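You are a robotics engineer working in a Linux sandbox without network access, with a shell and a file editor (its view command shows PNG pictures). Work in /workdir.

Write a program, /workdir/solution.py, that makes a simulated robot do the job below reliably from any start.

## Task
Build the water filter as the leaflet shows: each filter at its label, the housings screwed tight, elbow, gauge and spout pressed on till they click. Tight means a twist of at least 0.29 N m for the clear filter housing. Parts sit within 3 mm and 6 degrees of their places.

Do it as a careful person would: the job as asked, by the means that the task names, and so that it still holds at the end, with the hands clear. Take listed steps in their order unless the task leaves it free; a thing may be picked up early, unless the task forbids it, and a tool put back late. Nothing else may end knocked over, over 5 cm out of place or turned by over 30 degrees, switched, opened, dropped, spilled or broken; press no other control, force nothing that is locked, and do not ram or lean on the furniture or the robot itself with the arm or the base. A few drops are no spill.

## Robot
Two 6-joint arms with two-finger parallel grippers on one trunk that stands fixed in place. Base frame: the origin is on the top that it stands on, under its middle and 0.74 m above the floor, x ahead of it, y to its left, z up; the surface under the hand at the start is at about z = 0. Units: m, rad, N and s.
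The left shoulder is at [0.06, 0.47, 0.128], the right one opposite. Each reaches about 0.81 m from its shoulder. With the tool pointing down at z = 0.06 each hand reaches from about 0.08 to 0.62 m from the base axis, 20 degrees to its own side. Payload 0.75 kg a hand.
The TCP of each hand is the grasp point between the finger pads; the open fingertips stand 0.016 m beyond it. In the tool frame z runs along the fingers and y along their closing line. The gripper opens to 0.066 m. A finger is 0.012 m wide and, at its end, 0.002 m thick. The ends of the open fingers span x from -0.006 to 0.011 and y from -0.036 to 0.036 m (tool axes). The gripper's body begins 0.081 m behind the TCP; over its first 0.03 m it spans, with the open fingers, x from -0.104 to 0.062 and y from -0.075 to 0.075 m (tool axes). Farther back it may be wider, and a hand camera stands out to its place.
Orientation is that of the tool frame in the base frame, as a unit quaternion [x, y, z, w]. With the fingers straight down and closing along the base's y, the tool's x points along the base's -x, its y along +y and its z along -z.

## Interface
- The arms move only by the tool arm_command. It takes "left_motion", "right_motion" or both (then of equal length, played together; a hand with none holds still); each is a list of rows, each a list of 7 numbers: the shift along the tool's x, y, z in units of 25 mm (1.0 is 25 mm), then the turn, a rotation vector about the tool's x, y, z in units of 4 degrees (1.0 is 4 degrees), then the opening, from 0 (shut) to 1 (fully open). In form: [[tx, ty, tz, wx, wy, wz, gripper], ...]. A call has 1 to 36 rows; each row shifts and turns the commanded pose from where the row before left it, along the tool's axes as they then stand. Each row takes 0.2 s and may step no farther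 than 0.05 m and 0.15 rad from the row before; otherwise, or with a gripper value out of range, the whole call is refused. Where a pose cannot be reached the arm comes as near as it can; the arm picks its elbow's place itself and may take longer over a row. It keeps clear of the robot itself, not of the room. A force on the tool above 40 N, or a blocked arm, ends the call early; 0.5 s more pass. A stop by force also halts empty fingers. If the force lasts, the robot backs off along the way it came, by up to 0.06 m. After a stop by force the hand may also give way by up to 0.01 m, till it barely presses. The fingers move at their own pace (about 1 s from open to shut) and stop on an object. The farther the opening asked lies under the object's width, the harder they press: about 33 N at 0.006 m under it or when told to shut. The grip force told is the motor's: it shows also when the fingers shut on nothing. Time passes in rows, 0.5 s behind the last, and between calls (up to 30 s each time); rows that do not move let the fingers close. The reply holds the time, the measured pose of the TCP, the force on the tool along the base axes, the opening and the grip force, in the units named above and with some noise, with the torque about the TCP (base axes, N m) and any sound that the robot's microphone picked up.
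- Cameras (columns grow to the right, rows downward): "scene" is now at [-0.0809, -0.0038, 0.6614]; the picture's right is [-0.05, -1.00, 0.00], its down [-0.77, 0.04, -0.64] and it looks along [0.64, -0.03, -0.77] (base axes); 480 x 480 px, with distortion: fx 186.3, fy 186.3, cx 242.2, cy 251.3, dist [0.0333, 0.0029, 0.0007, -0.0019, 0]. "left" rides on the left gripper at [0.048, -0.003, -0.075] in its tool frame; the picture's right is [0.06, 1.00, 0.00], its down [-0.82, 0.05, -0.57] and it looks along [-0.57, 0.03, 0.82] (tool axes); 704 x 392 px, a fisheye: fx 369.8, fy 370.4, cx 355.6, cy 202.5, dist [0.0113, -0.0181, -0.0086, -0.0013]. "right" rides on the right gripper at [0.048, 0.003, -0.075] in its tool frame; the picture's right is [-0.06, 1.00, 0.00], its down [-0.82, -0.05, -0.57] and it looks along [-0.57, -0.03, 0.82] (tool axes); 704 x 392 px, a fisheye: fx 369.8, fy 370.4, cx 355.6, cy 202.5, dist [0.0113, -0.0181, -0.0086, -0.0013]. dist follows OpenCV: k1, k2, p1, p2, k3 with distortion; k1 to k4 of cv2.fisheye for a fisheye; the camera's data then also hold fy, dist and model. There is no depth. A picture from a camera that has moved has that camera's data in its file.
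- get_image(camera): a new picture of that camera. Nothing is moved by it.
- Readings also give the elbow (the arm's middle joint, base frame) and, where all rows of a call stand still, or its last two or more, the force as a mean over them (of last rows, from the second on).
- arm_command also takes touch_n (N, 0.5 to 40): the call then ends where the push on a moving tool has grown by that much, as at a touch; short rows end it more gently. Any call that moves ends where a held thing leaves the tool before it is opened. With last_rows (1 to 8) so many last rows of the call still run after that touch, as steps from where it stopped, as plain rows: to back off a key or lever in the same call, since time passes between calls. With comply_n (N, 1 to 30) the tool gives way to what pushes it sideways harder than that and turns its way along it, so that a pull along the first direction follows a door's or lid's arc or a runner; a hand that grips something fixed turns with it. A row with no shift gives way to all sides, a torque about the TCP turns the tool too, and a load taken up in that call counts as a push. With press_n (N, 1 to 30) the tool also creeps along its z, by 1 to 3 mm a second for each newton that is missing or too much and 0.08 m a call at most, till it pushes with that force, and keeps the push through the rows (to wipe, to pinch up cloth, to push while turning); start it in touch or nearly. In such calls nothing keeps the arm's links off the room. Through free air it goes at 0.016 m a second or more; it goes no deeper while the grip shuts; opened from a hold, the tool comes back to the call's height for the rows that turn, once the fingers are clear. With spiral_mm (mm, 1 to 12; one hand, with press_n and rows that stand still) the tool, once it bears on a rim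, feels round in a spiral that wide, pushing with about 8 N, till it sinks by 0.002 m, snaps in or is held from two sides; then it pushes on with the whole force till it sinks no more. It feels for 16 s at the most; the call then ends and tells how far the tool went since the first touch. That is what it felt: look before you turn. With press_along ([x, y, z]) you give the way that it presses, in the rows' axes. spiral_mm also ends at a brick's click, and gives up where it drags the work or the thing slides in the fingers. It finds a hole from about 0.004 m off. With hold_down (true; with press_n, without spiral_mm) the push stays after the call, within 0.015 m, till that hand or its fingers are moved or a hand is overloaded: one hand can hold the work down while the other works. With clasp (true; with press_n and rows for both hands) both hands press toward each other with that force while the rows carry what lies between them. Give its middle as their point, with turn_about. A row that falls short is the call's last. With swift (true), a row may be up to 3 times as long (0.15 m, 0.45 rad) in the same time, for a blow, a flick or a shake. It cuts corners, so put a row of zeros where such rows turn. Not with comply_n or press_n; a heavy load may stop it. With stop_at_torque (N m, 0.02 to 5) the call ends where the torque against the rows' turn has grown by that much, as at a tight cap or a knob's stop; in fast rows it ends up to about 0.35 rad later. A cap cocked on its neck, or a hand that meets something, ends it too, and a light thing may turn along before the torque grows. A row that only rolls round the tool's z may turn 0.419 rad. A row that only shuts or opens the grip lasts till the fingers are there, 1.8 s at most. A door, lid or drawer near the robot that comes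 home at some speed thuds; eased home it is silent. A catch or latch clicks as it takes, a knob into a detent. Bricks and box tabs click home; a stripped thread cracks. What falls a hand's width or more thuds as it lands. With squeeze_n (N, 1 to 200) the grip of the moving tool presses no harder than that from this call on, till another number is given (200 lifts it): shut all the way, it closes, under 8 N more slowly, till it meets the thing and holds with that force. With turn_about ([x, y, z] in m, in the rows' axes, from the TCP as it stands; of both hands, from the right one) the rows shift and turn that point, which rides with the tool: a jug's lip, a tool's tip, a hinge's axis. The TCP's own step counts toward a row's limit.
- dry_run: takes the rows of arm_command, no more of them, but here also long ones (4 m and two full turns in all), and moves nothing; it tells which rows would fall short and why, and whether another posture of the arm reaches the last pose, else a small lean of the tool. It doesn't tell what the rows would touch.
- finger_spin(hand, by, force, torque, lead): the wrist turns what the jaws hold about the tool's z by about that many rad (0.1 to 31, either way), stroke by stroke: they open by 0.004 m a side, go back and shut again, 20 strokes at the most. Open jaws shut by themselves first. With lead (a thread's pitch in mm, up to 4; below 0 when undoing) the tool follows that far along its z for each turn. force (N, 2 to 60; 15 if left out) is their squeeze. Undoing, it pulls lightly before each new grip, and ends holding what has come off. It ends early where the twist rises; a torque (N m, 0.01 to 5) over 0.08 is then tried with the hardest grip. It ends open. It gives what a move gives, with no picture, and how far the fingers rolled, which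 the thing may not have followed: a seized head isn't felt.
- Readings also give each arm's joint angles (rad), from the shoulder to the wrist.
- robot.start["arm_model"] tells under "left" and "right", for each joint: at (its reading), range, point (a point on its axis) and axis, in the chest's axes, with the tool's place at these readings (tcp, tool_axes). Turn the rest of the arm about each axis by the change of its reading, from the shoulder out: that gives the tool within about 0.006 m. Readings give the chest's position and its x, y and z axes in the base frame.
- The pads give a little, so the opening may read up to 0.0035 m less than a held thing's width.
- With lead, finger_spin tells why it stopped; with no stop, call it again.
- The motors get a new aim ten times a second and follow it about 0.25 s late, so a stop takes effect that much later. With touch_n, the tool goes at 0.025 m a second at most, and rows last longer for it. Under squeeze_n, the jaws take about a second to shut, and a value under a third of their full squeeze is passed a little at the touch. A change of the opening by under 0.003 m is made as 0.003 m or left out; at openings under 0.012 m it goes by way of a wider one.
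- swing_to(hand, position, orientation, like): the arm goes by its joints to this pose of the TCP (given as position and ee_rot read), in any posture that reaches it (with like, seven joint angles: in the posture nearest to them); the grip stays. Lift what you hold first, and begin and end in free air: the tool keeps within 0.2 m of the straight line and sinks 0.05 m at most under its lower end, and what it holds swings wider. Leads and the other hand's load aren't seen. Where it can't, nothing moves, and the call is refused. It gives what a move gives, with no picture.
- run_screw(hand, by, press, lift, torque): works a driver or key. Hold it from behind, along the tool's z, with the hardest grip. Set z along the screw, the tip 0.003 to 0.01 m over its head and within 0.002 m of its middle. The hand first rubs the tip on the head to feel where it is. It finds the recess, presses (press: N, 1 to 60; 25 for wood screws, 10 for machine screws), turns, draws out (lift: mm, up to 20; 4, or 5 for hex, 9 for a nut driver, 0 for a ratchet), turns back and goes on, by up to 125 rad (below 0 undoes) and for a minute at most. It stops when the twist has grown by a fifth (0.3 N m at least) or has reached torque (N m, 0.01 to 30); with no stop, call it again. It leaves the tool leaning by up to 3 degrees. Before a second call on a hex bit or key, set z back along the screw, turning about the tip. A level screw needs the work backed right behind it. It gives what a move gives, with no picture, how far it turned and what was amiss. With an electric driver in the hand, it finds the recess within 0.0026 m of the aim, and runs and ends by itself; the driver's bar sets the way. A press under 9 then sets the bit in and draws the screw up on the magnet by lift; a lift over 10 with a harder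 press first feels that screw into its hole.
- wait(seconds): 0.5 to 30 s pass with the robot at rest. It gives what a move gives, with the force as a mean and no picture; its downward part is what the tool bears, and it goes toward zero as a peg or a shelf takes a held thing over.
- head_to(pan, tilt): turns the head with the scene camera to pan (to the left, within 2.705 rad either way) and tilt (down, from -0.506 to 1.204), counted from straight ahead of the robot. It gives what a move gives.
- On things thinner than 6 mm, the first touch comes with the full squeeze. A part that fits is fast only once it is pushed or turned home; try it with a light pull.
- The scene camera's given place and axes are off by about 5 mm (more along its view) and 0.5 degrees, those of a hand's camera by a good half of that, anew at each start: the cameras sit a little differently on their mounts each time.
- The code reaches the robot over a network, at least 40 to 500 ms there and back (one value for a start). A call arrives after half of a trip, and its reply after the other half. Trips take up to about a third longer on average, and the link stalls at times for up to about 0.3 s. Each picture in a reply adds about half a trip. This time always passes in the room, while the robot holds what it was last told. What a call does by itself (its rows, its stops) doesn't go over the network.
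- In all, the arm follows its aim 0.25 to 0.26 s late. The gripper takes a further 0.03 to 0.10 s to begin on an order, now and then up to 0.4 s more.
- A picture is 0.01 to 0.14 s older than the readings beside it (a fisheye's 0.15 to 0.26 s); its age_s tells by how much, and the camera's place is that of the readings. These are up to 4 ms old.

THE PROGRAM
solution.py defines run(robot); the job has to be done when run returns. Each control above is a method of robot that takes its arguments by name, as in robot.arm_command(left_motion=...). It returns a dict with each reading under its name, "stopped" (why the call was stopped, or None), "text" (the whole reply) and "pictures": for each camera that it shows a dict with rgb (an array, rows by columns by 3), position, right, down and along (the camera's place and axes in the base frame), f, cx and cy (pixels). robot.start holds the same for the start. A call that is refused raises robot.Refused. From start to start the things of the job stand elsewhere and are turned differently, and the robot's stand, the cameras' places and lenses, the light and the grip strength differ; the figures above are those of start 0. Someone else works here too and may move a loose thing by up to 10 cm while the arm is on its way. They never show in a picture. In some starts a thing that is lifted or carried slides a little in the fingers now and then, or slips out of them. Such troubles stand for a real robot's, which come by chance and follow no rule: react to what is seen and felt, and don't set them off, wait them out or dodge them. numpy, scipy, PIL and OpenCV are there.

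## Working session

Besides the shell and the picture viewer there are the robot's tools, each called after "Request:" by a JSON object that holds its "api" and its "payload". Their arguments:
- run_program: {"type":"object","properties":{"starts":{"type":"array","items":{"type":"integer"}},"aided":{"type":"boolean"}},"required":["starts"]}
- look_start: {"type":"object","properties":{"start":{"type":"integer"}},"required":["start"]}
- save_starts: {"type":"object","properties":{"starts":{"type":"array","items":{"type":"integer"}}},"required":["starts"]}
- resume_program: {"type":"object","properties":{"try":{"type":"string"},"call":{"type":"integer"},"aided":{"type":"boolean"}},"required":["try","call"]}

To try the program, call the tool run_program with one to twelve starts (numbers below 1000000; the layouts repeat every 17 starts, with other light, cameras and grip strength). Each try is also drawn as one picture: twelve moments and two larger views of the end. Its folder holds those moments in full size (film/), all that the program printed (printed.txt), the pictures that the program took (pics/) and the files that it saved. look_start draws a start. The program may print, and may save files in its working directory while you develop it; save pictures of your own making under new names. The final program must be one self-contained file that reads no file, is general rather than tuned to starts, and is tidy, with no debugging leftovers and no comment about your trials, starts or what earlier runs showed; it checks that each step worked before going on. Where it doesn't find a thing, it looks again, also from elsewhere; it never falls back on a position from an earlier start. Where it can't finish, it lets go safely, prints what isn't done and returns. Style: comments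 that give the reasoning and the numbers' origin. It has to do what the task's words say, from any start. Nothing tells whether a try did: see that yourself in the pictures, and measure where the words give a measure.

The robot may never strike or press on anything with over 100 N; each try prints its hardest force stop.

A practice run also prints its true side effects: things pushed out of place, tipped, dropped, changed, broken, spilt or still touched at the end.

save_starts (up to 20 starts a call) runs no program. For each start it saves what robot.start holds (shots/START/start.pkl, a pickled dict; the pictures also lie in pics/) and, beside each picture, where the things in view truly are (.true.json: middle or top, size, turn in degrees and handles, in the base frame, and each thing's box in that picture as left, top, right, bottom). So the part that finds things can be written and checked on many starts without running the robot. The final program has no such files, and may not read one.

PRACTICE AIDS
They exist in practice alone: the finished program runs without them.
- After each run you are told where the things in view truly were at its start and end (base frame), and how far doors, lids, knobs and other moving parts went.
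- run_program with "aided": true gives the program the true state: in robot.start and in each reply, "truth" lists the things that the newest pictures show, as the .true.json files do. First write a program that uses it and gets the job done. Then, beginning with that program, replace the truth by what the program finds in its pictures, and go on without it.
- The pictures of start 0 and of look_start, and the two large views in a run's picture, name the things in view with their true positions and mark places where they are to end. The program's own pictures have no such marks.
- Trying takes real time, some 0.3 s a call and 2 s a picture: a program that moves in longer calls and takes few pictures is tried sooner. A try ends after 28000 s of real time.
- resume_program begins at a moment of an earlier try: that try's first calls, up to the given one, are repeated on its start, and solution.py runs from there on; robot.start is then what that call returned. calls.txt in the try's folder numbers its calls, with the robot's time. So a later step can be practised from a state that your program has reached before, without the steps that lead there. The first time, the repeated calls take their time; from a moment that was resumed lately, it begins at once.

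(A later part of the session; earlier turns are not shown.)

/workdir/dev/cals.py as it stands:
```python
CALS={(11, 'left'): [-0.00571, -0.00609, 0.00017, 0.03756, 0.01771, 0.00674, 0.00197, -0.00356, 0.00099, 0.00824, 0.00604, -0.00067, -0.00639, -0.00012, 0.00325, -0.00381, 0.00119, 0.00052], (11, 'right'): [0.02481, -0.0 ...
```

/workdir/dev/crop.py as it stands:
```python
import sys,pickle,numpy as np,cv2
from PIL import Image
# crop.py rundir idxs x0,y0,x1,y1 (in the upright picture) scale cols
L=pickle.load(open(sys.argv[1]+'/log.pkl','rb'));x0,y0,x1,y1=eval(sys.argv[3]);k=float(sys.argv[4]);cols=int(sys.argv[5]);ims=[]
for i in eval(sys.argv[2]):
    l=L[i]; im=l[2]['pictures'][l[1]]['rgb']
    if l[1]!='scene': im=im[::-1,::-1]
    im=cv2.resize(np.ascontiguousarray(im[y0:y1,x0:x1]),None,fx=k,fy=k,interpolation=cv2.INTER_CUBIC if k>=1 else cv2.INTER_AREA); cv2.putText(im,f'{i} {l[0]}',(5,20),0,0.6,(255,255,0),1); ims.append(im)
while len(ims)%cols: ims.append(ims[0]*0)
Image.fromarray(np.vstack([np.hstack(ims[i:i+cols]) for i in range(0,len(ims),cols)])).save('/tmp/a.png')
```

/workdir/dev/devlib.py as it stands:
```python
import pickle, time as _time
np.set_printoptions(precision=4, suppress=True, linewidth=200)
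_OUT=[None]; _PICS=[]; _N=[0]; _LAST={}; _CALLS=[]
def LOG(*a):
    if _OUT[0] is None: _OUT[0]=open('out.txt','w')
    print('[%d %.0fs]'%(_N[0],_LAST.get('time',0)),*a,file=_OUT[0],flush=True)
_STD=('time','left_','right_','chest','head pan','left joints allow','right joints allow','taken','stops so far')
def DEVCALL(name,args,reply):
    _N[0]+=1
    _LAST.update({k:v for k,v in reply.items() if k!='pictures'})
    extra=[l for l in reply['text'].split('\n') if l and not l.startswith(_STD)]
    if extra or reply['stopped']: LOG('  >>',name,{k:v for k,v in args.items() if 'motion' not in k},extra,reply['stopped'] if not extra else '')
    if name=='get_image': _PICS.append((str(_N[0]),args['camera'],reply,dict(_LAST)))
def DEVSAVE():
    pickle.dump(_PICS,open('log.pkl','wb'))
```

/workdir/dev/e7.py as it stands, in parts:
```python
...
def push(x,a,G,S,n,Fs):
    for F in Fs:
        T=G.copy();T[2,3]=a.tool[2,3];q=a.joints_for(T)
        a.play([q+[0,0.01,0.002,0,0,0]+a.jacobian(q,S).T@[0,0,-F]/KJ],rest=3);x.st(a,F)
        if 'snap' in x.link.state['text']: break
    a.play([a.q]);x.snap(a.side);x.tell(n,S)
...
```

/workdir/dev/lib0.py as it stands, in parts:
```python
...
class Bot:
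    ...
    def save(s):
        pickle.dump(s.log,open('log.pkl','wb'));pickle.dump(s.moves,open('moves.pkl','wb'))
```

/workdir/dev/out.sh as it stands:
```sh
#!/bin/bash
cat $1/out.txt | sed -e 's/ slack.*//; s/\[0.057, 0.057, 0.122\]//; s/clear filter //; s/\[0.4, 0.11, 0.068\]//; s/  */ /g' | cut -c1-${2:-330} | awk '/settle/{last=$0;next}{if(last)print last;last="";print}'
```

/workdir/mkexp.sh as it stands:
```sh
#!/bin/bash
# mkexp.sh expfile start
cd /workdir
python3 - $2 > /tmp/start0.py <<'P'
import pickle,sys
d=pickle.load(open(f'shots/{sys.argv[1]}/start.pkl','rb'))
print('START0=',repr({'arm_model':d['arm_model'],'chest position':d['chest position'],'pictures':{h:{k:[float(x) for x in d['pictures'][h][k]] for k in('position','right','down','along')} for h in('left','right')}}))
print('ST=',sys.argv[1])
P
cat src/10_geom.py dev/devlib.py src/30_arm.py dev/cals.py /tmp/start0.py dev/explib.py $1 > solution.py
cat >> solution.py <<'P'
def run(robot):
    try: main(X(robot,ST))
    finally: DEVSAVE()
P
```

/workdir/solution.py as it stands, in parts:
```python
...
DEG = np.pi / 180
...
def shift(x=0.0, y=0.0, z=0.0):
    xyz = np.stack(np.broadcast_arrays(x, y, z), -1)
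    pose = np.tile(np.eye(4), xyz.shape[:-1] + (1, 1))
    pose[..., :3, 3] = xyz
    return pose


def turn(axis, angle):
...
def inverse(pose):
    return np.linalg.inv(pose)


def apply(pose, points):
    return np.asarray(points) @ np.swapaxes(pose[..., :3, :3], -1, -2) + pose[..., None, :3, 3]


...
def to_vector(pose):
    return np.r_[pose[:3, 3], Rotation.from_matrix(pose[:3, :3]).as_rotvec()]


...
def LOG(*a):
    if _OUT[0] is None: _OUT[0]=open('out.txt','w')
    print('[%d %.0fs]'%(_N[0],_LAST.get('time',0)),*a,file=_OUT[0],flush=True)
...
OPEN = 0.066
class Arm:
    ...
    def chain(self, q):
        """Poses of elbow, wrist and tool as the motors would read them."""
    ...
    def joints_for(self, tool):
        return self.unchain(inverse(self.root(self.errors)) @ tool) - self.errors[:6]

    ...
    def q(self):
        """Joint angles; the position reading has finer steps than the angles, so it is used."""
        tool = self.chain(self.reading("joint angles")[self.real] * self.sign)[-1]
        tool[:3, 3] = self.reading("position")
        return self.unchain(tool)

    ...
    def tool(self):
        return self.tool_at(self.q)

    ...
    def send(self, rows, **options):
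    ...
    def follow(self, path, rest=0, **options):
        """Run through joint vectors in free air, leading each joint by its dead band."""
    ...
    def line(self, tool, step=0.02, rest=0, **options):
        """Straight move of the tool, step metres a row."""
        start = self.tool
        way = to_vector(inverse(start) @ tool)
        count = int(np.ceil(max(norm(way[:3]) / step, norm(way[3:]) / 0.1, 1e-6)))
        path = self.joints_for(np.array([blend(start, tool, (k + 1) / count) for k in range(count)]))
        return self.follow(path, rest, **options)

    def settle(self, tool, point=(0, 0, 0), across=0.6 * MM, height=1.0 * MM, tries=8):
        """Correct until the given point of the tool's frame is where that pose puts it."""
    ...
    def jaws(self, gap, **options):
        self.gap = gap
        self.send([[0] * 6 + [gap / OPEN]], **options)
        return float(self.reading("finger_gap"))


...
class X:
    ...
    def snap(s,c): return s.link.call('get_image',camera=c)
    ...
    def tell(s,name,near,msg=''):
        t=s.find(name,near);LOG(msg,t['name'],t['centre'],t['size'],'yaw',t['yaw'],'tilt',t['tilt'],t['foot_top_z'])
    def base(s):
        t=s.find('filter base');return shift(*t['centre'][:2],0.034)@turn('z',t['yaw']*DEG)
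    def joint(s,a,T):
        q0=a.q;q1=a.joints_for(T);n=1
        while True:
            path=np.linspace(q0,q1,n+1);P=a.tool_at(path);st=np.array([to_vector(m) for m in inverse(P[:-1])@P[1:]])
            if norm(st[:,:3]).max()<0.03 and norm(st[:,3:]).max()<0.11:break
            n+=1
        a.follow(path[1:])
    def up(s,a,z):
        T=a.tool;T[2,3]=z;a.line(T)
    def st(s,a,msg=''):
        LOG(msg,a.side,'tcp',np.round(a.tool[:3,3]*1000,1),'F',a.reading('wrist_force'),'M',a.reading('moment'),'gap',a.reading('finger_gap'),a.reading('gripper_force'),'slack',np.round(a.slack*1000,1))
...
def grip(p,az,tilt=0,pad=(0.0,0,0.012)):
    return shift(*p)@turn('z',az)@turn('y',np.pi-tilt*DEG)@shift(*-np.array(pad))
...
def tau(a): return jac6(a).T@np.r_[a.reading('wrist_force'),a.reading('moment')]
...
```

View /tmp/b.png

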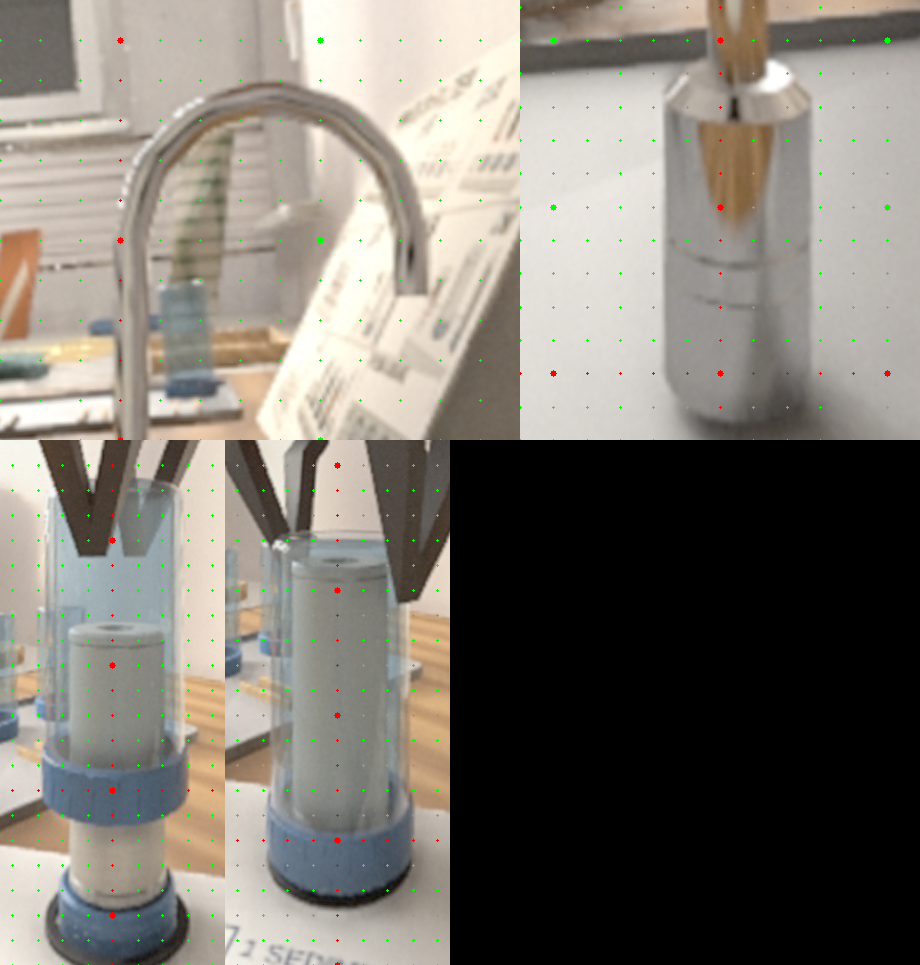

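View /tmp/a.png

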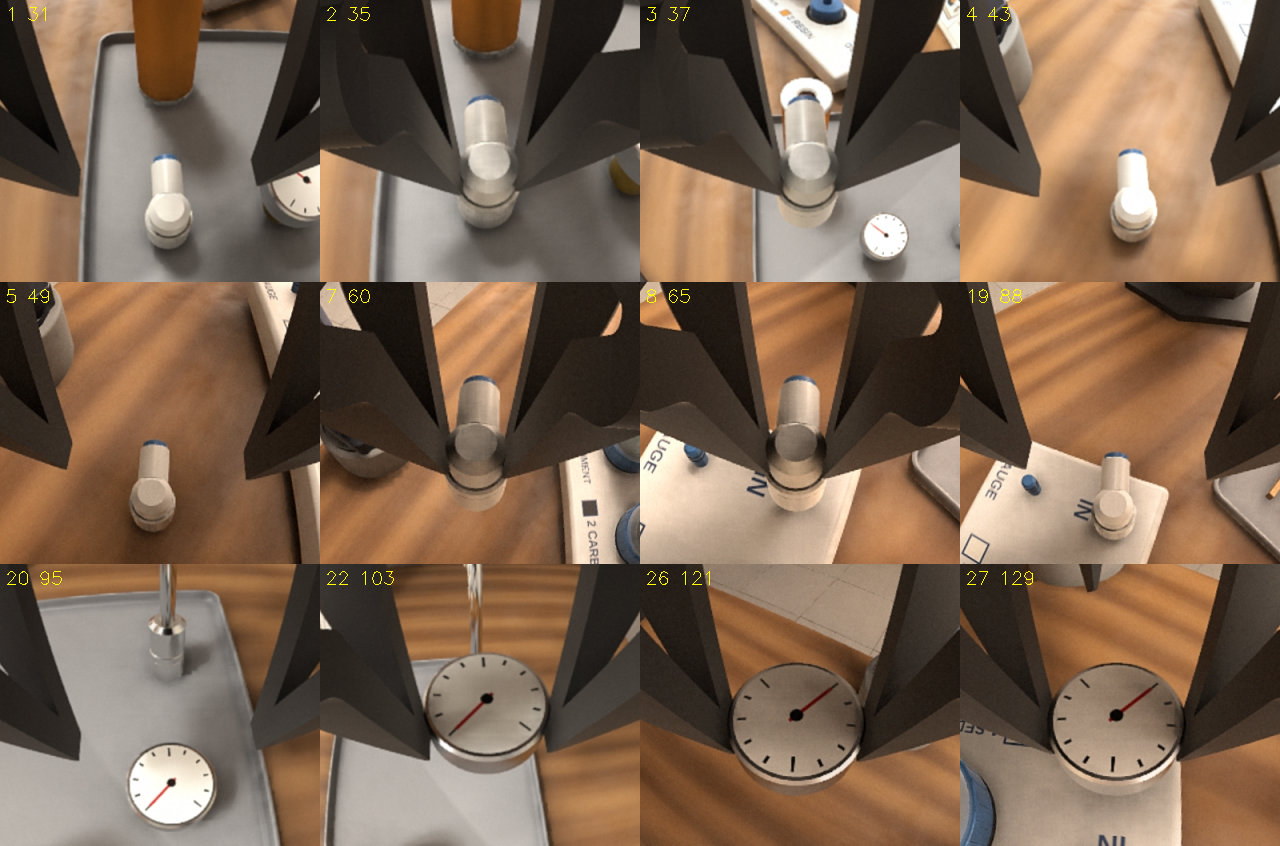

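```bash
cd /workdir; tail -1 runs/015_start11/calls.txt; sed -n '1,7p' dev/e7.py > dev/e8.py; cat >> dev/e8.py <<'E'
def main(x):
    L,R=x.L,x.R;x.snap('scene');B=x.base();n='spout'
    p=np.array([0.438,-0.3635,0.005]);S=apply(B,[[0.17,0.012,0]])[0];pad=(0.0025,0,0.010)
    T=grip(p+[0.005,0,0.062],np.pi/2,60,pad);R.gap=0.04
    x.joint(R,T@shift(z=-0.05));R.line(T,0.008,rest=3);R.settle(T,across=0.001,height=0.002);x.snap('right')
    R.jaws(0);x.st(R,'closed');x.snap('right');x.tell(n,p)
    R.line(shift(z=0.02)@T,0.005);R.line(shift(z=0.17)@T,rest=3);x.snap('right');x.tell(n,p,'lifted');x.st(R)
    G=grip(S+[0,0,0.062],100*DEG,60,pad);hold=inverse(G)@shift(*S)
    x.joint(R,shift(z=0.13)@G);R.line(shift(z=0.022)@G,0.015,rest=4);R.settle(shift(z=0.018)@G,hold[:3,3]);x.snap('right');x.tell(n,S,'above');LOG(S)
    R.line(shift(z=0.004)@G,0.003,rest=3);x.st(R,'on');x.snap('right');x.tell(n,S)
    R.send([[0]*7]*5,press_n=5,spiral_mm=5,press_along=[float(v) for v in -R.tool[2,:3]]);x.st(R,'spiral');x.snap('right');x.tell(n,S);R.slack*=0
    R.jaws(OPEN);R.line(R.tool@shift(z=-0.05),rest=3);x.st(R);x.snap('right');x.tell(n,S,'released')
    G=grip(S+[0,0,0.075],135*DEG,60,pad)
    x.joint(R,G@shift(z=-0.05));R.line(G,0.008,rest=3);R.settle(G,across=0.001,height=0.002);R.jaws(0);x.st(R,'closed');x.snap('right');x.tell(n,S)
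    R.follow(R.joints_for(np.array([grip(S+[0,0,0.075],a*DEG,60,pad) for a in range(130,69,-5)])),rest=3);x.st(R,'turned');x.snap('right');x.tell(n,S)
    G=grip(S+[0,0,0.075],70*DEG,60,pad)
    push(x,R,G,S,n,(3,6,9,12,14,16,18,20,20,20,20,20,22,24))
    R.follow(R.joints_for(np.array([shift(*S)@turn('z',a*DEG)@shift(*-S)@R.tool for a in range(3,22,3)])),rest=3);x.st(R,'turned');x.snap('right');x.tell(n,S)
    push(x,R,R.tool,S,n,(-8,-14))
    R.jaws(OPEN);R.line(R.tool@shift(z=-0.05),rest=3);x.snap('right');x.tell(n,S,'released')
E
./mkexp.sh dev/e8.py 11 && python3 -m py_compile solution.py && echo ok
```

```text
626 1161.5 s get_image
ok
```

Request:
{"api": "resume_program", "payload": {"try": "015_start11", "call": 626, "aided": true}}

```text
start 11: the program ran to its end; ended at 1248 s after 56 calls; force stops 0; side effects: none; picture: runs/016_start11/film.png
truly, at the start (base frame, m): filter base middle [0.272, 0.016, 0.034], turned -61.0 degrees; sealing ring middle [0.288, 0.307, 0.014], turned -90.0 degrees; white sediment filter middle [0.367, -0.265, 0.054], turned -90.0 degrees; sealing ring middle [0.378, 0.307, 0.014], turned -90.0 degrees; black carbon filter middle [0.457, -0.266, 0.054], turned -90.0 degrees; sealing ring middle [0.468, 0.307, 0.014], turned -90.0 degrees; orange resin filter middle [0.277, -0.265, 0.054], turned -90.0 degrees; clear filter housing middle [0.288, 0.403, 0.065], turned -90.0 degrees; clear filter housing middle [0.378, 0.403, 0.065], turned -90.0 degrees; clear filter housing middle [0.468, 0.403, 0.065], turned -90.0 degrees; inlet elbow middle [0.272, -0.357, 0.022], turned -90.0 degrees; pressure gauge middle [0.337, -0.358, 0.022], turned -90.0 degrees; swan neck spout middle [0.464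, -0.364, 0.098], turned 90.0 degrees; grey tray middle [0.367, -0.313, 0.01], turned -90.0 degrees; grey tray middle [0.378, 0.355, 0.007], turned -90.0 degrees; water filter leaflet middle [0.623, 0.015, 0.133], turned -90.0 degrees
truly, at the end (base frame, m): filter base middle [0.271, 0.018, 0.034], turned -61.0 degrees; sealing ring middle [0.238, 0.103, 0.036], turned -60.0 degrees; white sediment filter middle [0.239, 0.103, 0.102], turned -18.0 degrees; sealing ring middle [0.282, 0.024, 0.036], turned -152.0 degrees; black carbon filter middle [0.282, 0.024, 0.102], turned -24.0 degrees; sealing ring middle [0.324, -0.056, 0.036], turned -70.0 degrees; orange resin filter middle [0.287, -0.268, 0.054], turned -89.0 degrees; clear filter housing middle [0.238, 0.103, 0.099], turned 83.0 degrees; clear filter housing middle [0.281, 0.024, 0.099], turned -164.0 degrees; clear filter housing middle [0.474, 0.405, 0.065], turned -91.0 degrees; inlet elbow middle [0.21, 0.187, 0.052], turned -44.0 degrees; pressure gauge middle [0.172, 0.158, 0.052], turned -61.0 degrees; swan neck spout middle [0.379, -0.153, 0.129], turned 31.0 degrees; grey tray middle [0.378, -0.314, 0.01], turned -89.0 degrees; water filter leaflet middle [0.623, 0.015, 0.133], turned -90.0 degrees; grey tray middle [0.377, 0.356, 0.007], turned -90.0 degrees
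```

```bash
cd /workdir; dev/out.sh runs/016_start11;  python3 dev/crop.py runs/016_start11 "range(1,13)" 150,0,550,392 0.7 4
```

```text
[4 1166s] settle 1 [ 0.1 0.5 -0.5]
[6 1168s] closed right tcp [ 442.6 -370.6 72.6] F [ 4.6 -1.7 0.6] M [0.17 0.02 0.05] gap 0.0079 32.3
[7 1168s] swan neck spout [0.472, -0.363, 0.099] [0.022, 0.087, 0.191] yaw 91.0 tilt 1 [0.004, 0.195]
[10 1173s] lifted swan neck spout [0.471, -0.367, 0.271] [0.022, 0.087, 0.191] yaw 91.0 tilt 0 [0.176, 0.367]
[10 1173s] right tcp [ 440.6 -373.8 244. ] F [ 0.6 -0.2 -3.4] M [-0.02 -0.09 -0.15] gap 0.0079 33.1
[20 1185s] settle 8 [-1. -1. -0.1]
[21 1185s] above swan neck spout [0.393, -0.119, 0.149] [0.022, 0.087, 0.191] yaw 101.0 tilt 0 [0.053, 0.244]
[21 1185s] [ 0.3639 -0.1239 0.034 ]
[22 1188s] on right tcp [ 366.1 -131.5 109.4] F [ 1.5 -0.6 0.7] M [0.04 0.03 0.15] gap 0.0079 33.2
[23 1188s] swan neck spout [0.394, -0.119, 0.137] [0.022, 0.087, 0.191] yaw 102.0 tilt 0 [0.042, 0.233]
[24 1206s] >> arm_command {'press_n': 5, 'spiral_mm': 5, 'press_along': [0.8670263779161678, 0.007471879610665433, 0.49820621334208026]} ['the right tool went since the first touch: [0.0009, 0.0042, -0.0015]'] 
[24 1206s] spiral right tcp [ 367.9 -126.3 100.9] F [-7.1 0.9 6.5] M [ 0.09 0.13 -0.15] gap 0.0079 33.1
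[25 1206s] swan neck spout [0.397, -0.116, 0.13] [0.022, 0.087, 0.191] yaw 93.0 tilt 5 [0.033, 0.226]
[27 1209s] right tcp [ 383.5 -179.1 118.2] F [ 3.5 2.2 -1.5] M [-0.01 -0.06 -0.18] gap 0.0658 0.0
[28 1209s] released swan neck spout [0.403, -0.117, 0.128] [0.022, 0.087, 0.191] yaw 96.0 tilt 5 [0.029, 0.227]
[30 1214s] settle 0 [0.5 0.2 0.5]
[31 1216s] closed right tcp [ 369.1 -128.6 115.8] F [0.7 0.3 0.5] M [-0.04 0.11 0.1 ] gap 0.0079 32.8
[32 1216s] swan neck spout [0.397, -0.122, 0.13] [0.022, 0.087, 0.191] yaw 98.0 tilt 1 [0.034, 0.226]
[33 1220s] turned right tcp [ 363.7 -129.5 116.1] F [ 5.1 2.5 -0.4] M [ 0.15 -0.08 0.15] gap 0.0079 32.7
[34 1220s] swan neck spout [0.38, -0.154, 0.13] [0.022, 0.087, 0.191] yaw 33.0 tilt 1 [0.034, 0.226]
[35 1222s] 3 right tcp [ 363.1 -130.4 115.9] F [4.9 2.9 5.9] M [ 0.07 -0.09 0.04] gap 0.0079 32.8
[36 1223s] 6 right tcp [ 362.6 -130.5 115.4] F [ 1.1 0.2 11.7] M [-0.02 -0.14 -0.16] gap 0.0079 32.8
[37 1224s] 9 right tcp [ 363. -130.6 115.2] F [ 0.7 -0.4 13. ] M [ 0.06 -0.03 0.11] gap 0.0079 32.7
[38 1226s] 12 right tcp [ 362.8 -131.1 115. ] F [-0.5 -0.2 17.6] M [-0.06 -0.07 -0.2 ] gap 0.0079 33.1
[39 1227s] 14 right tcp [ 362.6 -131.2 114.8] F [-0.7 -1.1 18.2] M [0.12 0.01 0.05] gap 0.0079 33.1
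[40 1229s] 16 right tcp [ 363.1 -131.2 114.6] F [-0.7 -0.9 19.2] M [ 0.07 -0.05 0.12] gap 0.0079 33.1
[41 1230s] 18 right tcp [ 362.6 -131.6 111.6] F [-1.3 -0.3 20.6] M [-0.02 -0.02 0.03] gap 0.0079 32.9
[42 1232s] 20 right tcp [ 362.7 -131.9 105.9] F [ 1.2 -0.5 21.6] M [ 0.06 -0.04 0.07] gap 0.0079 32.9
[43 1233s] 20 right tcp [ 362.8 -131.7 100.1] F [ 0.1 0.6 21.1] M [-0.13 -0.05 -0.13] gap 0.0079 32.7
[44 1235s] 20 right tcp [ 362.7 -131.6 94.4] F [ 0.3 1. 20.6] M [-0.15 -0.09 -0.11] gap 0.0079 33.0
[45 1236s] >> arm_command {} ['heard: snap'] 
[45 1236s] 20 right tcp [ 363. -130.3 93.3] F [ 1.6 2.4 23.6] M [ 0.02 -0.11 0.09] gap 0.0079 33.1
[47 1237s] swan neck spout [0.38, -0.153, 0.129] [0.022, 0.087, 0.191] yaw 31.0 tilt 0 [0.034, 0.225]
[48 1240s] turned right tcp [ 364.7 -131.5 93.3] F [-2.5 -0.6 1.7] M [-0.08 -0.14 -0.26] gap 0.0079 33.0
[49 1240s] swan neck spout [0.379, -0.153, 0.129] [0.022, 0.087, 0.191] yaw 31.0 tilt 0 [0.034, 0.225]
[50 1242s] -8 right tcp [ 364.7 -131.5 93.4] F [ 0.2 -1.6 0.1] M [-0.14 -0.12 -0.05] gap 0.0079 33.5
[51 1243s] -14 right tcp [ 364.8 -131.6 93.4] F [ 0.7 0.1 -6. ] M [-0.15 -0.12 -0.13] gap 0.0079 33.2
[53 1244s] swan neck spout [0.379, -0.153, 0.129] [0.022, 0.087, 0.191] yaw 31.0 tilt 0 [0.034, 0.225]
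[56 1248s] released swan neck spout [0.379, -0.153, 0.129] [0.022, 0.087, 0.191] yaw 31.0 tilt 0 [0.034, 0.225]
```

View /tmp/a.png

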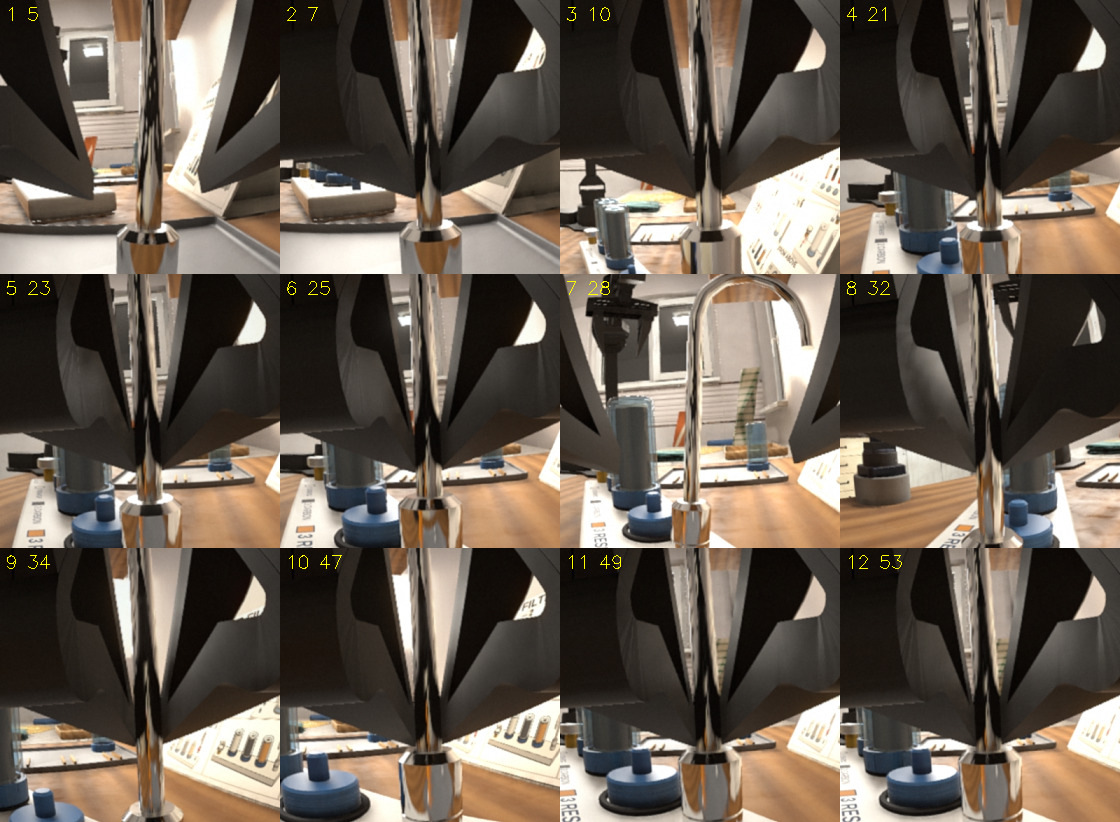

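```bash
cd /workdir; cat > dev/e9.py <<'E'
KJ=np.array([65,215,410,52,75,9.])
U=np.repeat([0.025,4*DEG],3)
def main(x):
    rng=np.random.default_rng(0);D=[]
    for a,o,sg in((x.L,x.R,1),(x.R,x.L,-1)):
        x.up(o,0.29);x.joint(o,grip([0.3,-sg*0.47,0.28],0));x.up(a,0.25)
        for k in range(3):
            r=(0.36,0.46,0.53)[k];az=-sg*1.1
            T=grip(a.shoulder*[1,1,0]+[r*np.cos(az),r*np.sin(az),0.12],az,0)
            x.joint(a,shift(z=0.05)@T);a.line(T,rest=3)
            c=a.q.copy();seq=[]
            def go(dq,rest=0):
                nonlocal c
                P=a.chain(np.array([c,c+dq]))[2];c=c+dq
                a.send([[*to_vector(inverse(P[0])@P[1])/U,1]]+[[0]*6+[1]]*rest);seq.append((c.copy(),a.q,tau(a),x.link.state['time']))
            for i in range(8): go(np.zeros(6))
            for s in [1]*8+[-1]*16+[1]*16: go(s*np.array([1.5,4,-2.5,1.5,2,2])/1000)
            D.append((a.side,r,seq))
        x.up(a,0.2);x.joint(a,grip([0.3,sg*0.2,0.28],0))
    pickle.dump(D,open('d.pkl','wb'))
E
./mkexp.sh dev/e9.py 11 && python3 -m py_compile solution.py && echo ok
```

```text
ok
```

Request:
{"api": "run_program", "payload": {"starts": [11,6,15], "aided": true}}

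```text
start 11: the program ran to its end; ended at 290 s after 310 calls; force stops 0; side effects: none; picture: runs/017_start11/film.png
truly, at the start (base frame, m): filter base middle [0.272, 0.016, 0.034], turned -61.0 degrees; sealing ring middle [0.288, 0.307, 0.014], turned -90.0 degrees; white sediment filter middle [0.367, -0.265, 0.054], turned -90.0 degrees; sealing ring middle [0.378, 0.307, 0.014], turned -90.0 degrees; black carbon filter middle [0.457, -0.266, 0.054], turned -90.0 degrees; sealing ring middle [0.468, 0.307, 0.014], turned -90.0 degrees; orange resin filter middle [0.277, -0.265, 0.054], turned -90.0 degrees; clear filter housing middle [0.288, 0.403, 0.065], turned -90.0 degrees; clear filter housing middle [0.378, 0.403, 0.065], turned -90.0 degrees; clear filter housing middle [0.468, 0.403, 0.065], turned -90.0 degrees; inlet elbow middle [0.272, -0.357, 0.022], turned -90.0 degrees; pressure gauge middle [0.337, -0.358, 0.022], turned -90.0 degrees; swan neck spout middle [0.464, -0.364, 0.098], turned 90.0 degrees; grey tray middle [0.367, -0.313, 0.01], turned -90.0 degrees; grey tray middle [0.378, 0.355, 0.007], turned -90.0 degrees; water filter leaflet middle [0.623, 0.015, 0.133], turned -90.0 degrees
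truly, at the end (base frame, m): filter base middle [0.272, 0.016, 0.034], turned -61.0 degrees; sealing ring middle [0.288, 0.307, 0.014], turned -90.0 degrees; white sediment filter middle [0.367, -0.265, 0.054], turned -90.0 degrees; sealing ring middle [0.378, 0.307, 0.014], turned -90.0 degrees; black carbon filter middle [0.457, -0.266, 0.054], turned -90.0 degrees; sealing ring middle [0.468, 0.307, 0.014], turned -90.0 degrees; orange resin filter middle [0.277, -0.265, 0.054], turned -90.0 degrees; clear filter housing middle [0.288, 0.403, 0.065], turned -90.0 degrees; clear filter housing middle [0.378, 0.403, 0.065], turned -90.0 degrees; clear filter housing middle [0.468, 0.403, 0.065], turned -90.0 degrees; inlet elbow middle [0.272, -0.357, 0.022], turned -90.0 degrees; pressure gauge middle [0.337, -0.358, 0.022], turned -90.0 degrees; swan neck spout middle [0.464, -0.364, 0.098], turned 90.0 degrees; grey tray middle [0.367, -0.313, 0.01], turned -90.0 degrees; grey tray middle [0.378, 0.355, 0.007], turned -90.0 degrees; folded teal t-shirt middle [0.183, 0.771, 0.03], turned -89.0 degrees

start 6: the program ran to its end; ended at 271 s after 310 calls; force stops 0; side effects: none; picture: runs/017_start6/film.png
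truly, at the start (base frame, m): filter base middle [0.311, 0.011, 0.034], turned -134.0 degrees; sealing ring middle [0.275, 0.295, 0.014], turned -90.0 degrees; white sediment filter middle [0.367, -0.248, 0.054], turned 152.0 degrees; sealing ring middle [0.365, 0.296, 0.014], turned -90.0 degrees; black carbon filter middle [0.472, -0.267, 0.054], turned -88.0 degrees; sealing ring middle [0.455, 0.296, 0.014], turned -90.0 degrees; orange resin filter middle [0.288, -0.244, 0.054], turned 43.0 degrees; clear filter housing middle [0.275, 0.391, 0.065], turned -90.0 degrees; clear filter housing middle [0.365, 0.392, 0.065], turned -90.0 degrees; clear filter housing middle [0.455, 0.392, 0.065], turned -90.0 degrees; inlet elbow middle [0.29, -0.365, 0.022], turned -88.0 degrees; pressure gauge middle [0.355, -0.364, 0.022], turned -88.0 degrees; swan neck spout middle [0.483, -0.364, 0.098], turned 92.0 degrees; grey tray middle [0.365, 0.344, 0.007], turned -90.0 degrees; grey tray middle [0.384, -0.318, 0.01], turned -88.0 degrees; water filter leaflet middle [0.623, 0.015, 0.133], turned -90.0 degrees
truly, at the end (base frame, m): filter base middle [0.311, 0.011, 0.034], turned -134.0 degrees; sealing ring middle [0.275, 0.295, 0.014], turned -90.0 degrees; white sediment filter middle [0.367, -0.248, 0.054], turned 152.0 degrees; sealing ring middle [0.365, 0.296, 0.014], turned -90.0 degrees; black carbon filter middle [0.472, -0.267, 0.054], turned -88.0 degrees; sealing ring middle [0.455, 0.296, 0.014], turned -90.0 degrees; orange resin filter middle [0.288, -0.244, 0.054], turned 43.0 degrees; clear filter housing middle [0.275, 0.391, 0.065], turned -90.0 degrees; clear filter housing middle [0.365, 0.392, 0.065], turned -90.0 degrees; clear filter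 housing middle [0.455, 0.392, 0.065], turned -90.0 degrees; inlet elbow middle [0.29, -0.365, 0.022], turned -88.0 degrees; pressure gauge middle [0.355, -0.364, 0.022], turned -88.0 degrees; swan neck spout middle [0.483, -0.364, 0.098], turned 92.0 degrees; grey tray middle [0.365, 0.344, 0.007], turned -90.0 degrees; grey tray middle [0.384, -0.318, 0.01], turned -88.0 degrees; folded teal t-shirt middle [0.184, 0.771, 0.03], turned -89.0 degrees

start 15: the program ran to its end; ended at 400 s after 310 calls; force stops 0; side effects: none; picture: runs/017_start15/film.png
truly, at the start (base frame, m): filter base middle [0.304, -0.028, 0.034], turned 2.0 degrees; sealing ring middle [0.27, 0.297, 0.014], turned -88.0 degrees; white sediment filter middle [0.407, -0.241, 0.054], turned -143.0 degrees; sealing ring middle [0.359, 0.3, 0.014], turned -88.0 degrees; black carbon filter middle [0.468, -0.267, 0.054], turned -90.0 degrees; sealing ring middle [0.449, 0.303, 0.014], turned -88.0 degrees; orange resin filter middle [0.288, -0.267, 0.054], turned -90.0 degrees; clear filter housing middle [0.266, 0.393, 0.065], turned -88.0 degrees; clear filter housing middle [0.356, 0.396, 0.065], turned -88.0 degrees; clear filter housing middle [0.446, 0.399, 0.065], turned -88.0 degrees; inlet elbow middle [0.283, -0.359, 0.022], turned -90.0 degrees; pressure gauge middle [0.348, -0.36, 0.022], turned -90.0 degrees; swan neck spout middle [0.475, -0.365, 0.098], turned 90.0 degrees; grey tray middle [0.378, -0.315, 0.01], turned -90.0 degrees; grey tray middle [0.358, 0.348, 0.007], turned -88.0 degrees; water filter leaflet middle [0.623, 0.015, 0.133], turned -90.0 degrees
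truly, at the end (base frame, m): filter base middle [0.304, -0.028, 0.034], turned 2.0 degrees; sealing ring middle [0.27, 0.297, 0.014], turned -88.0 degrees; white sediment filter middle [0.407, -0.241, 0.054], turned -143.0 degrees; sealing ring middle [0.359, 0.3, 0.014], turned -88.0 degrees; black carbon filter middle [0.468, -0.267, 0.054], turned -90.0 degrees; sealing ring middle [0.449, 0.303, 0.014], turned -88.0 degrees; orange resin filter middle [0.288, -0.267, 0.054], turned -90.0 degrees; clear filter housing middle [0.266, 0.393, 0.065], turned -88.0 degrees; clear filter housing middle [0.356, 0.396, 0.065], turned -88.0 degrees; clear filter housing middle [0.446, 0.399, 0.065], turned -88.0 degrees; inlet elbow middle [0.283, -0.359, 0.022], turned -90.0 degrees; pressure gauge middle [0.348, -0.36, 0.022], turned -90.0 degrees; swan neck spout middle [0.475, -0.365, 0.098], turned 90.0 degrees; grey tray middle [0.358, 0.348, 0.007], turned -88.0 degrees; grey tray middle [0.378, -0.315, 0.01], turned -90.0 degrees; folded teal t-shirt middle [0.184, 0.771, 0.03], turned -89.0 degrees
```

```bash
cd /workdir; ls runs | tail -3; python3 -c "import matplotlib; print(matplotlib.__version__)"
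```

```text
017_start11
017_start15
017_start6Traceback (most recent call last):
  File "<string>", line 1, in <module>
    import matplotlib; print(matplotlib.__version__)
    ^^^^^^^^^^^^^^^^^
ModuleNotFoundError: No module named 'matplotlib'
```

```bash
cd /workdir; for d in runs/01*; do echo $d $(stat -c '%y' $d/solution.py $d/out.txt $d/log.pkl $d/film.png 2>/dev/null| cut -c12-19); done; stat -c '%n %y' dev/e[3-9].py dev/b?.py | cut -c1-30; nproc; uptime
cat > dev/b3.py <<'E'
exec(open('/workdir/dev/pre.py').read())
im=np.full((6*150,6*220,3),255,np.uint8);KJ=np.array([65,215,410,52,75,9.])
row=0
for st in(11,6,15):
    D=pickle.load(open(f'/workdir/runs/017_start{st}/d.pkl','rb'))
    for n,(side,r,seq) in enumerate(D):
        c=np.array([s[0] for s in seq]);q=np.array([s[1] for s in seq]);t=np.array([s[2] for s in seq])
        e=(c-q)*1000
        print(st,side,r,'band',np.round((e[[14,15,45,46,47]].mean(0)-e[28:32].mean(0))/2,1),'fric',np.round((t[[14,15,45,46,47]].mean(0)-t[28:32].mean(0))/2,2),'still',np.round(np.diff(q[:8],axis=0).std(0)*1000,1))
        if n in(1,5):
            for j in range(6):
                k=(3,1.5,2.2,3,2.5,2.5)[j]
                for y,col in((c[:,j]-c[0,j],(0,0,0)),(q[:,j]-c[0,j],(255,0,0)),(-t[:,j]/KJ[j],(0,0,255))):
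                    cv2.polylines(im,[np.c_[j*220+5+np.arange(48)*4.3,row*150+75-y*1000*k].astype(np.int32)],False,col,1,cv2.LINE_AA)
            row+=1
Image.fromarray(im).save('/tmp/a.png')
E
python3 dev/b3.py
```

```text
runs/010_start11 09:34:03 09:41:04 09:41:09 00:00:00
runs/011_start11 09:42:34 09:54:30 09:54:33 00:00:00
runs/012_start11 09:56:33 10:26:16 10:26:20 00:00:00
runs/013_start11 10:29:06 11:05:17 11:05:19 00:00:00
runs/014_start11 11:08:28 11:33:55 11:33:55 00:00:00
runs/015_start11 11:36:55 11:53:48 11:54:10 00:00:00
runs/016_start11 11:57:35 12:08:05 12:08:05 00:00:00
runs/017_start11 12:12:52 12:21:31 00:00:00
runs/017_start15 12:12:53 12:23:53 00:00:00
runs/017_start6 12:12:48 12:19:57 00:00:00
dev/e3.py 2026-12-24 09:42:08.
dev/e4.py 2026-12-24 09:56:00.
dev/e5.py 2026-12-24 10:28:02.
dev/e6.py 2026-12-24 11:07:26.
dev/e7.py 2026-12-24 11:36:21.
dev/e8.py 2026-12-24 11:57:02.
dev/e9.py 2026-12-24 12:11:32.
dev/b1.py 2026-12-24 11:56:26.
dev/b2.py 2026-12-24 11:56:41.
2
 12:24:42 up  3:38,  0 users,  load average: 0.04, 0.05, 0.00
11 left 0.36 band [ 3.8 10.6 -7.5  3.   3.3  5.7] fric [-0.11  0.21  1.58 -0.09  0.85 -0.02] still [0.2 0.6 0.5 0.  0.8 0.2]
11 left 0.46 band [ 2.2 14.1 -6.5  3.6  2.6  3. ] fric [-0.23  0.12  1.65 -0.11  1.16 -0.02] still [0.3 1.  1.7 1.2 1.8 0.3]
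11 left 0.53 band [ 1.7 17.5 -7.   4.1  5.2  3.6] fric [-0.11 -0.02  1.1  -0.06  1.07 -0.01] still [0.1 1.4 2.6 0.  2.5 0.1]
11 right 0.36 band [ 1.9 11.6 -5.5  2.8  2.3  1.3] fric [ 0.21  0.13  1.44  0.    0.8  -0.02] still [0.5 0.6 0.7 0.7 1.1 0.5]
11 right 0.46 band [ 1.  15.2 -6.3  4.3  4.4  1.2] fric [ 0.11 -0.03  1.43 -0.08  1.08 -0.02] still [0.2 0.5 0.8 0.  1.  0.2]
11 right 0.53 band [ 1.9 17.2 -6.5  4.2  3.6  5.5] fric [-0.04 -0.08  1.06 -0.08  1.11 -0.01] still [0.2 1.2 2.1 0.7 1.9 0.3]
6 left 0.36 band [ 2.7  9.9 -7.   0.8  3.4  5. ] fric [-0.02  0.15  1.52 -0.02  0.88 -0.01] still [0.2 1.  1.5 0.  2.  0.2]
6 left 0.46 band [ 2.4 14.3 -9.4  1.3  4.5  3.9] fric [-0.04  0.13  1.71 -0.02  1.22 -0.01] still [0.2 0.8 1.4 0.  1.8 0.8]
6 left 0.53 band [ 2.1 15.  -5.7  2.5  1.9  3.3] fric [-0.1   0.48  1.74 -0.05  1.44 -0.02] still [0.1 1.3 2.4 0.  2.4 0.1]
6 right 0.36 band [ 2.8 12.2 -9.7  1.4  3.9  1.8] fric [ 0.18  0.02  1.46 -0.02  0.91 -0.02] still [0.1 0.7 1.  0.  1.2 0.3]
6 right 0.46 band [ 3.4 15.3 -8.   2.4  2.9  2.1] fric [ 0.22  0.32  1.92 -0.03  1.29 -0.03] still [0.1 0.6 0.8 0.  0.9 0.8]
6 right 0.53 band [ 2.8 17.4 -7.2  2.8  2.3  2.7] fric [-0.02  0.13  1.41 -0.09  1.36 -0.01] still [0.1 1.1 2.1 0.  2.1 0.2]
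15 left 0.36 band [ 2.7 10.9 -5.9  1.8  4.2  4. ] fric [-0.06  0.08  1.35 -0.03  0.75 -0.01] still [0.3 0.9 1.2 0.  1.8 0.6]
15 left 0.46 band [ 2.4 12.9 -3.2  3.1  2.   1.3] fric [-0.    0.03  1.34 -0.05  0.99 -0.02] still [0.3 1.2 1.7 0.  1.5 0.7]
15 left 0.53 band [ 2.5 17.7 -6.1  5.6  3.7  1. ] fric [-0.19  0.08  1.34 -0.09  1.27  0.  ] still [0.2 0.9 1.6 0.7 1.6 0.2]
15 right 0.36 band [ 1.3 11.8 -7.3  3.1  3.7  3.5] fric [ 0.12  0.14  1.59 -0.07  0.89 -0.01] still [0.3 0.8 1.  0.  1.3 0.4]
15 right 0.46 band [ 2.7 14.6 -6.3  3.8  2.4  3.1] fric [ 0.06  0.05  1.57 -0.09  1.14 -0.02] still [0.4 1.3 1.7 0.  2.1 0.4]
15 right 0.53 band [ 2.2 15.3 -3.1  2.9  0.8  2.5] fric [ 0.05  0.2   1.35 -0.07  1.22 -0.  ] still [0.2 1.9 3.3 0.  3.1 0.6]
```

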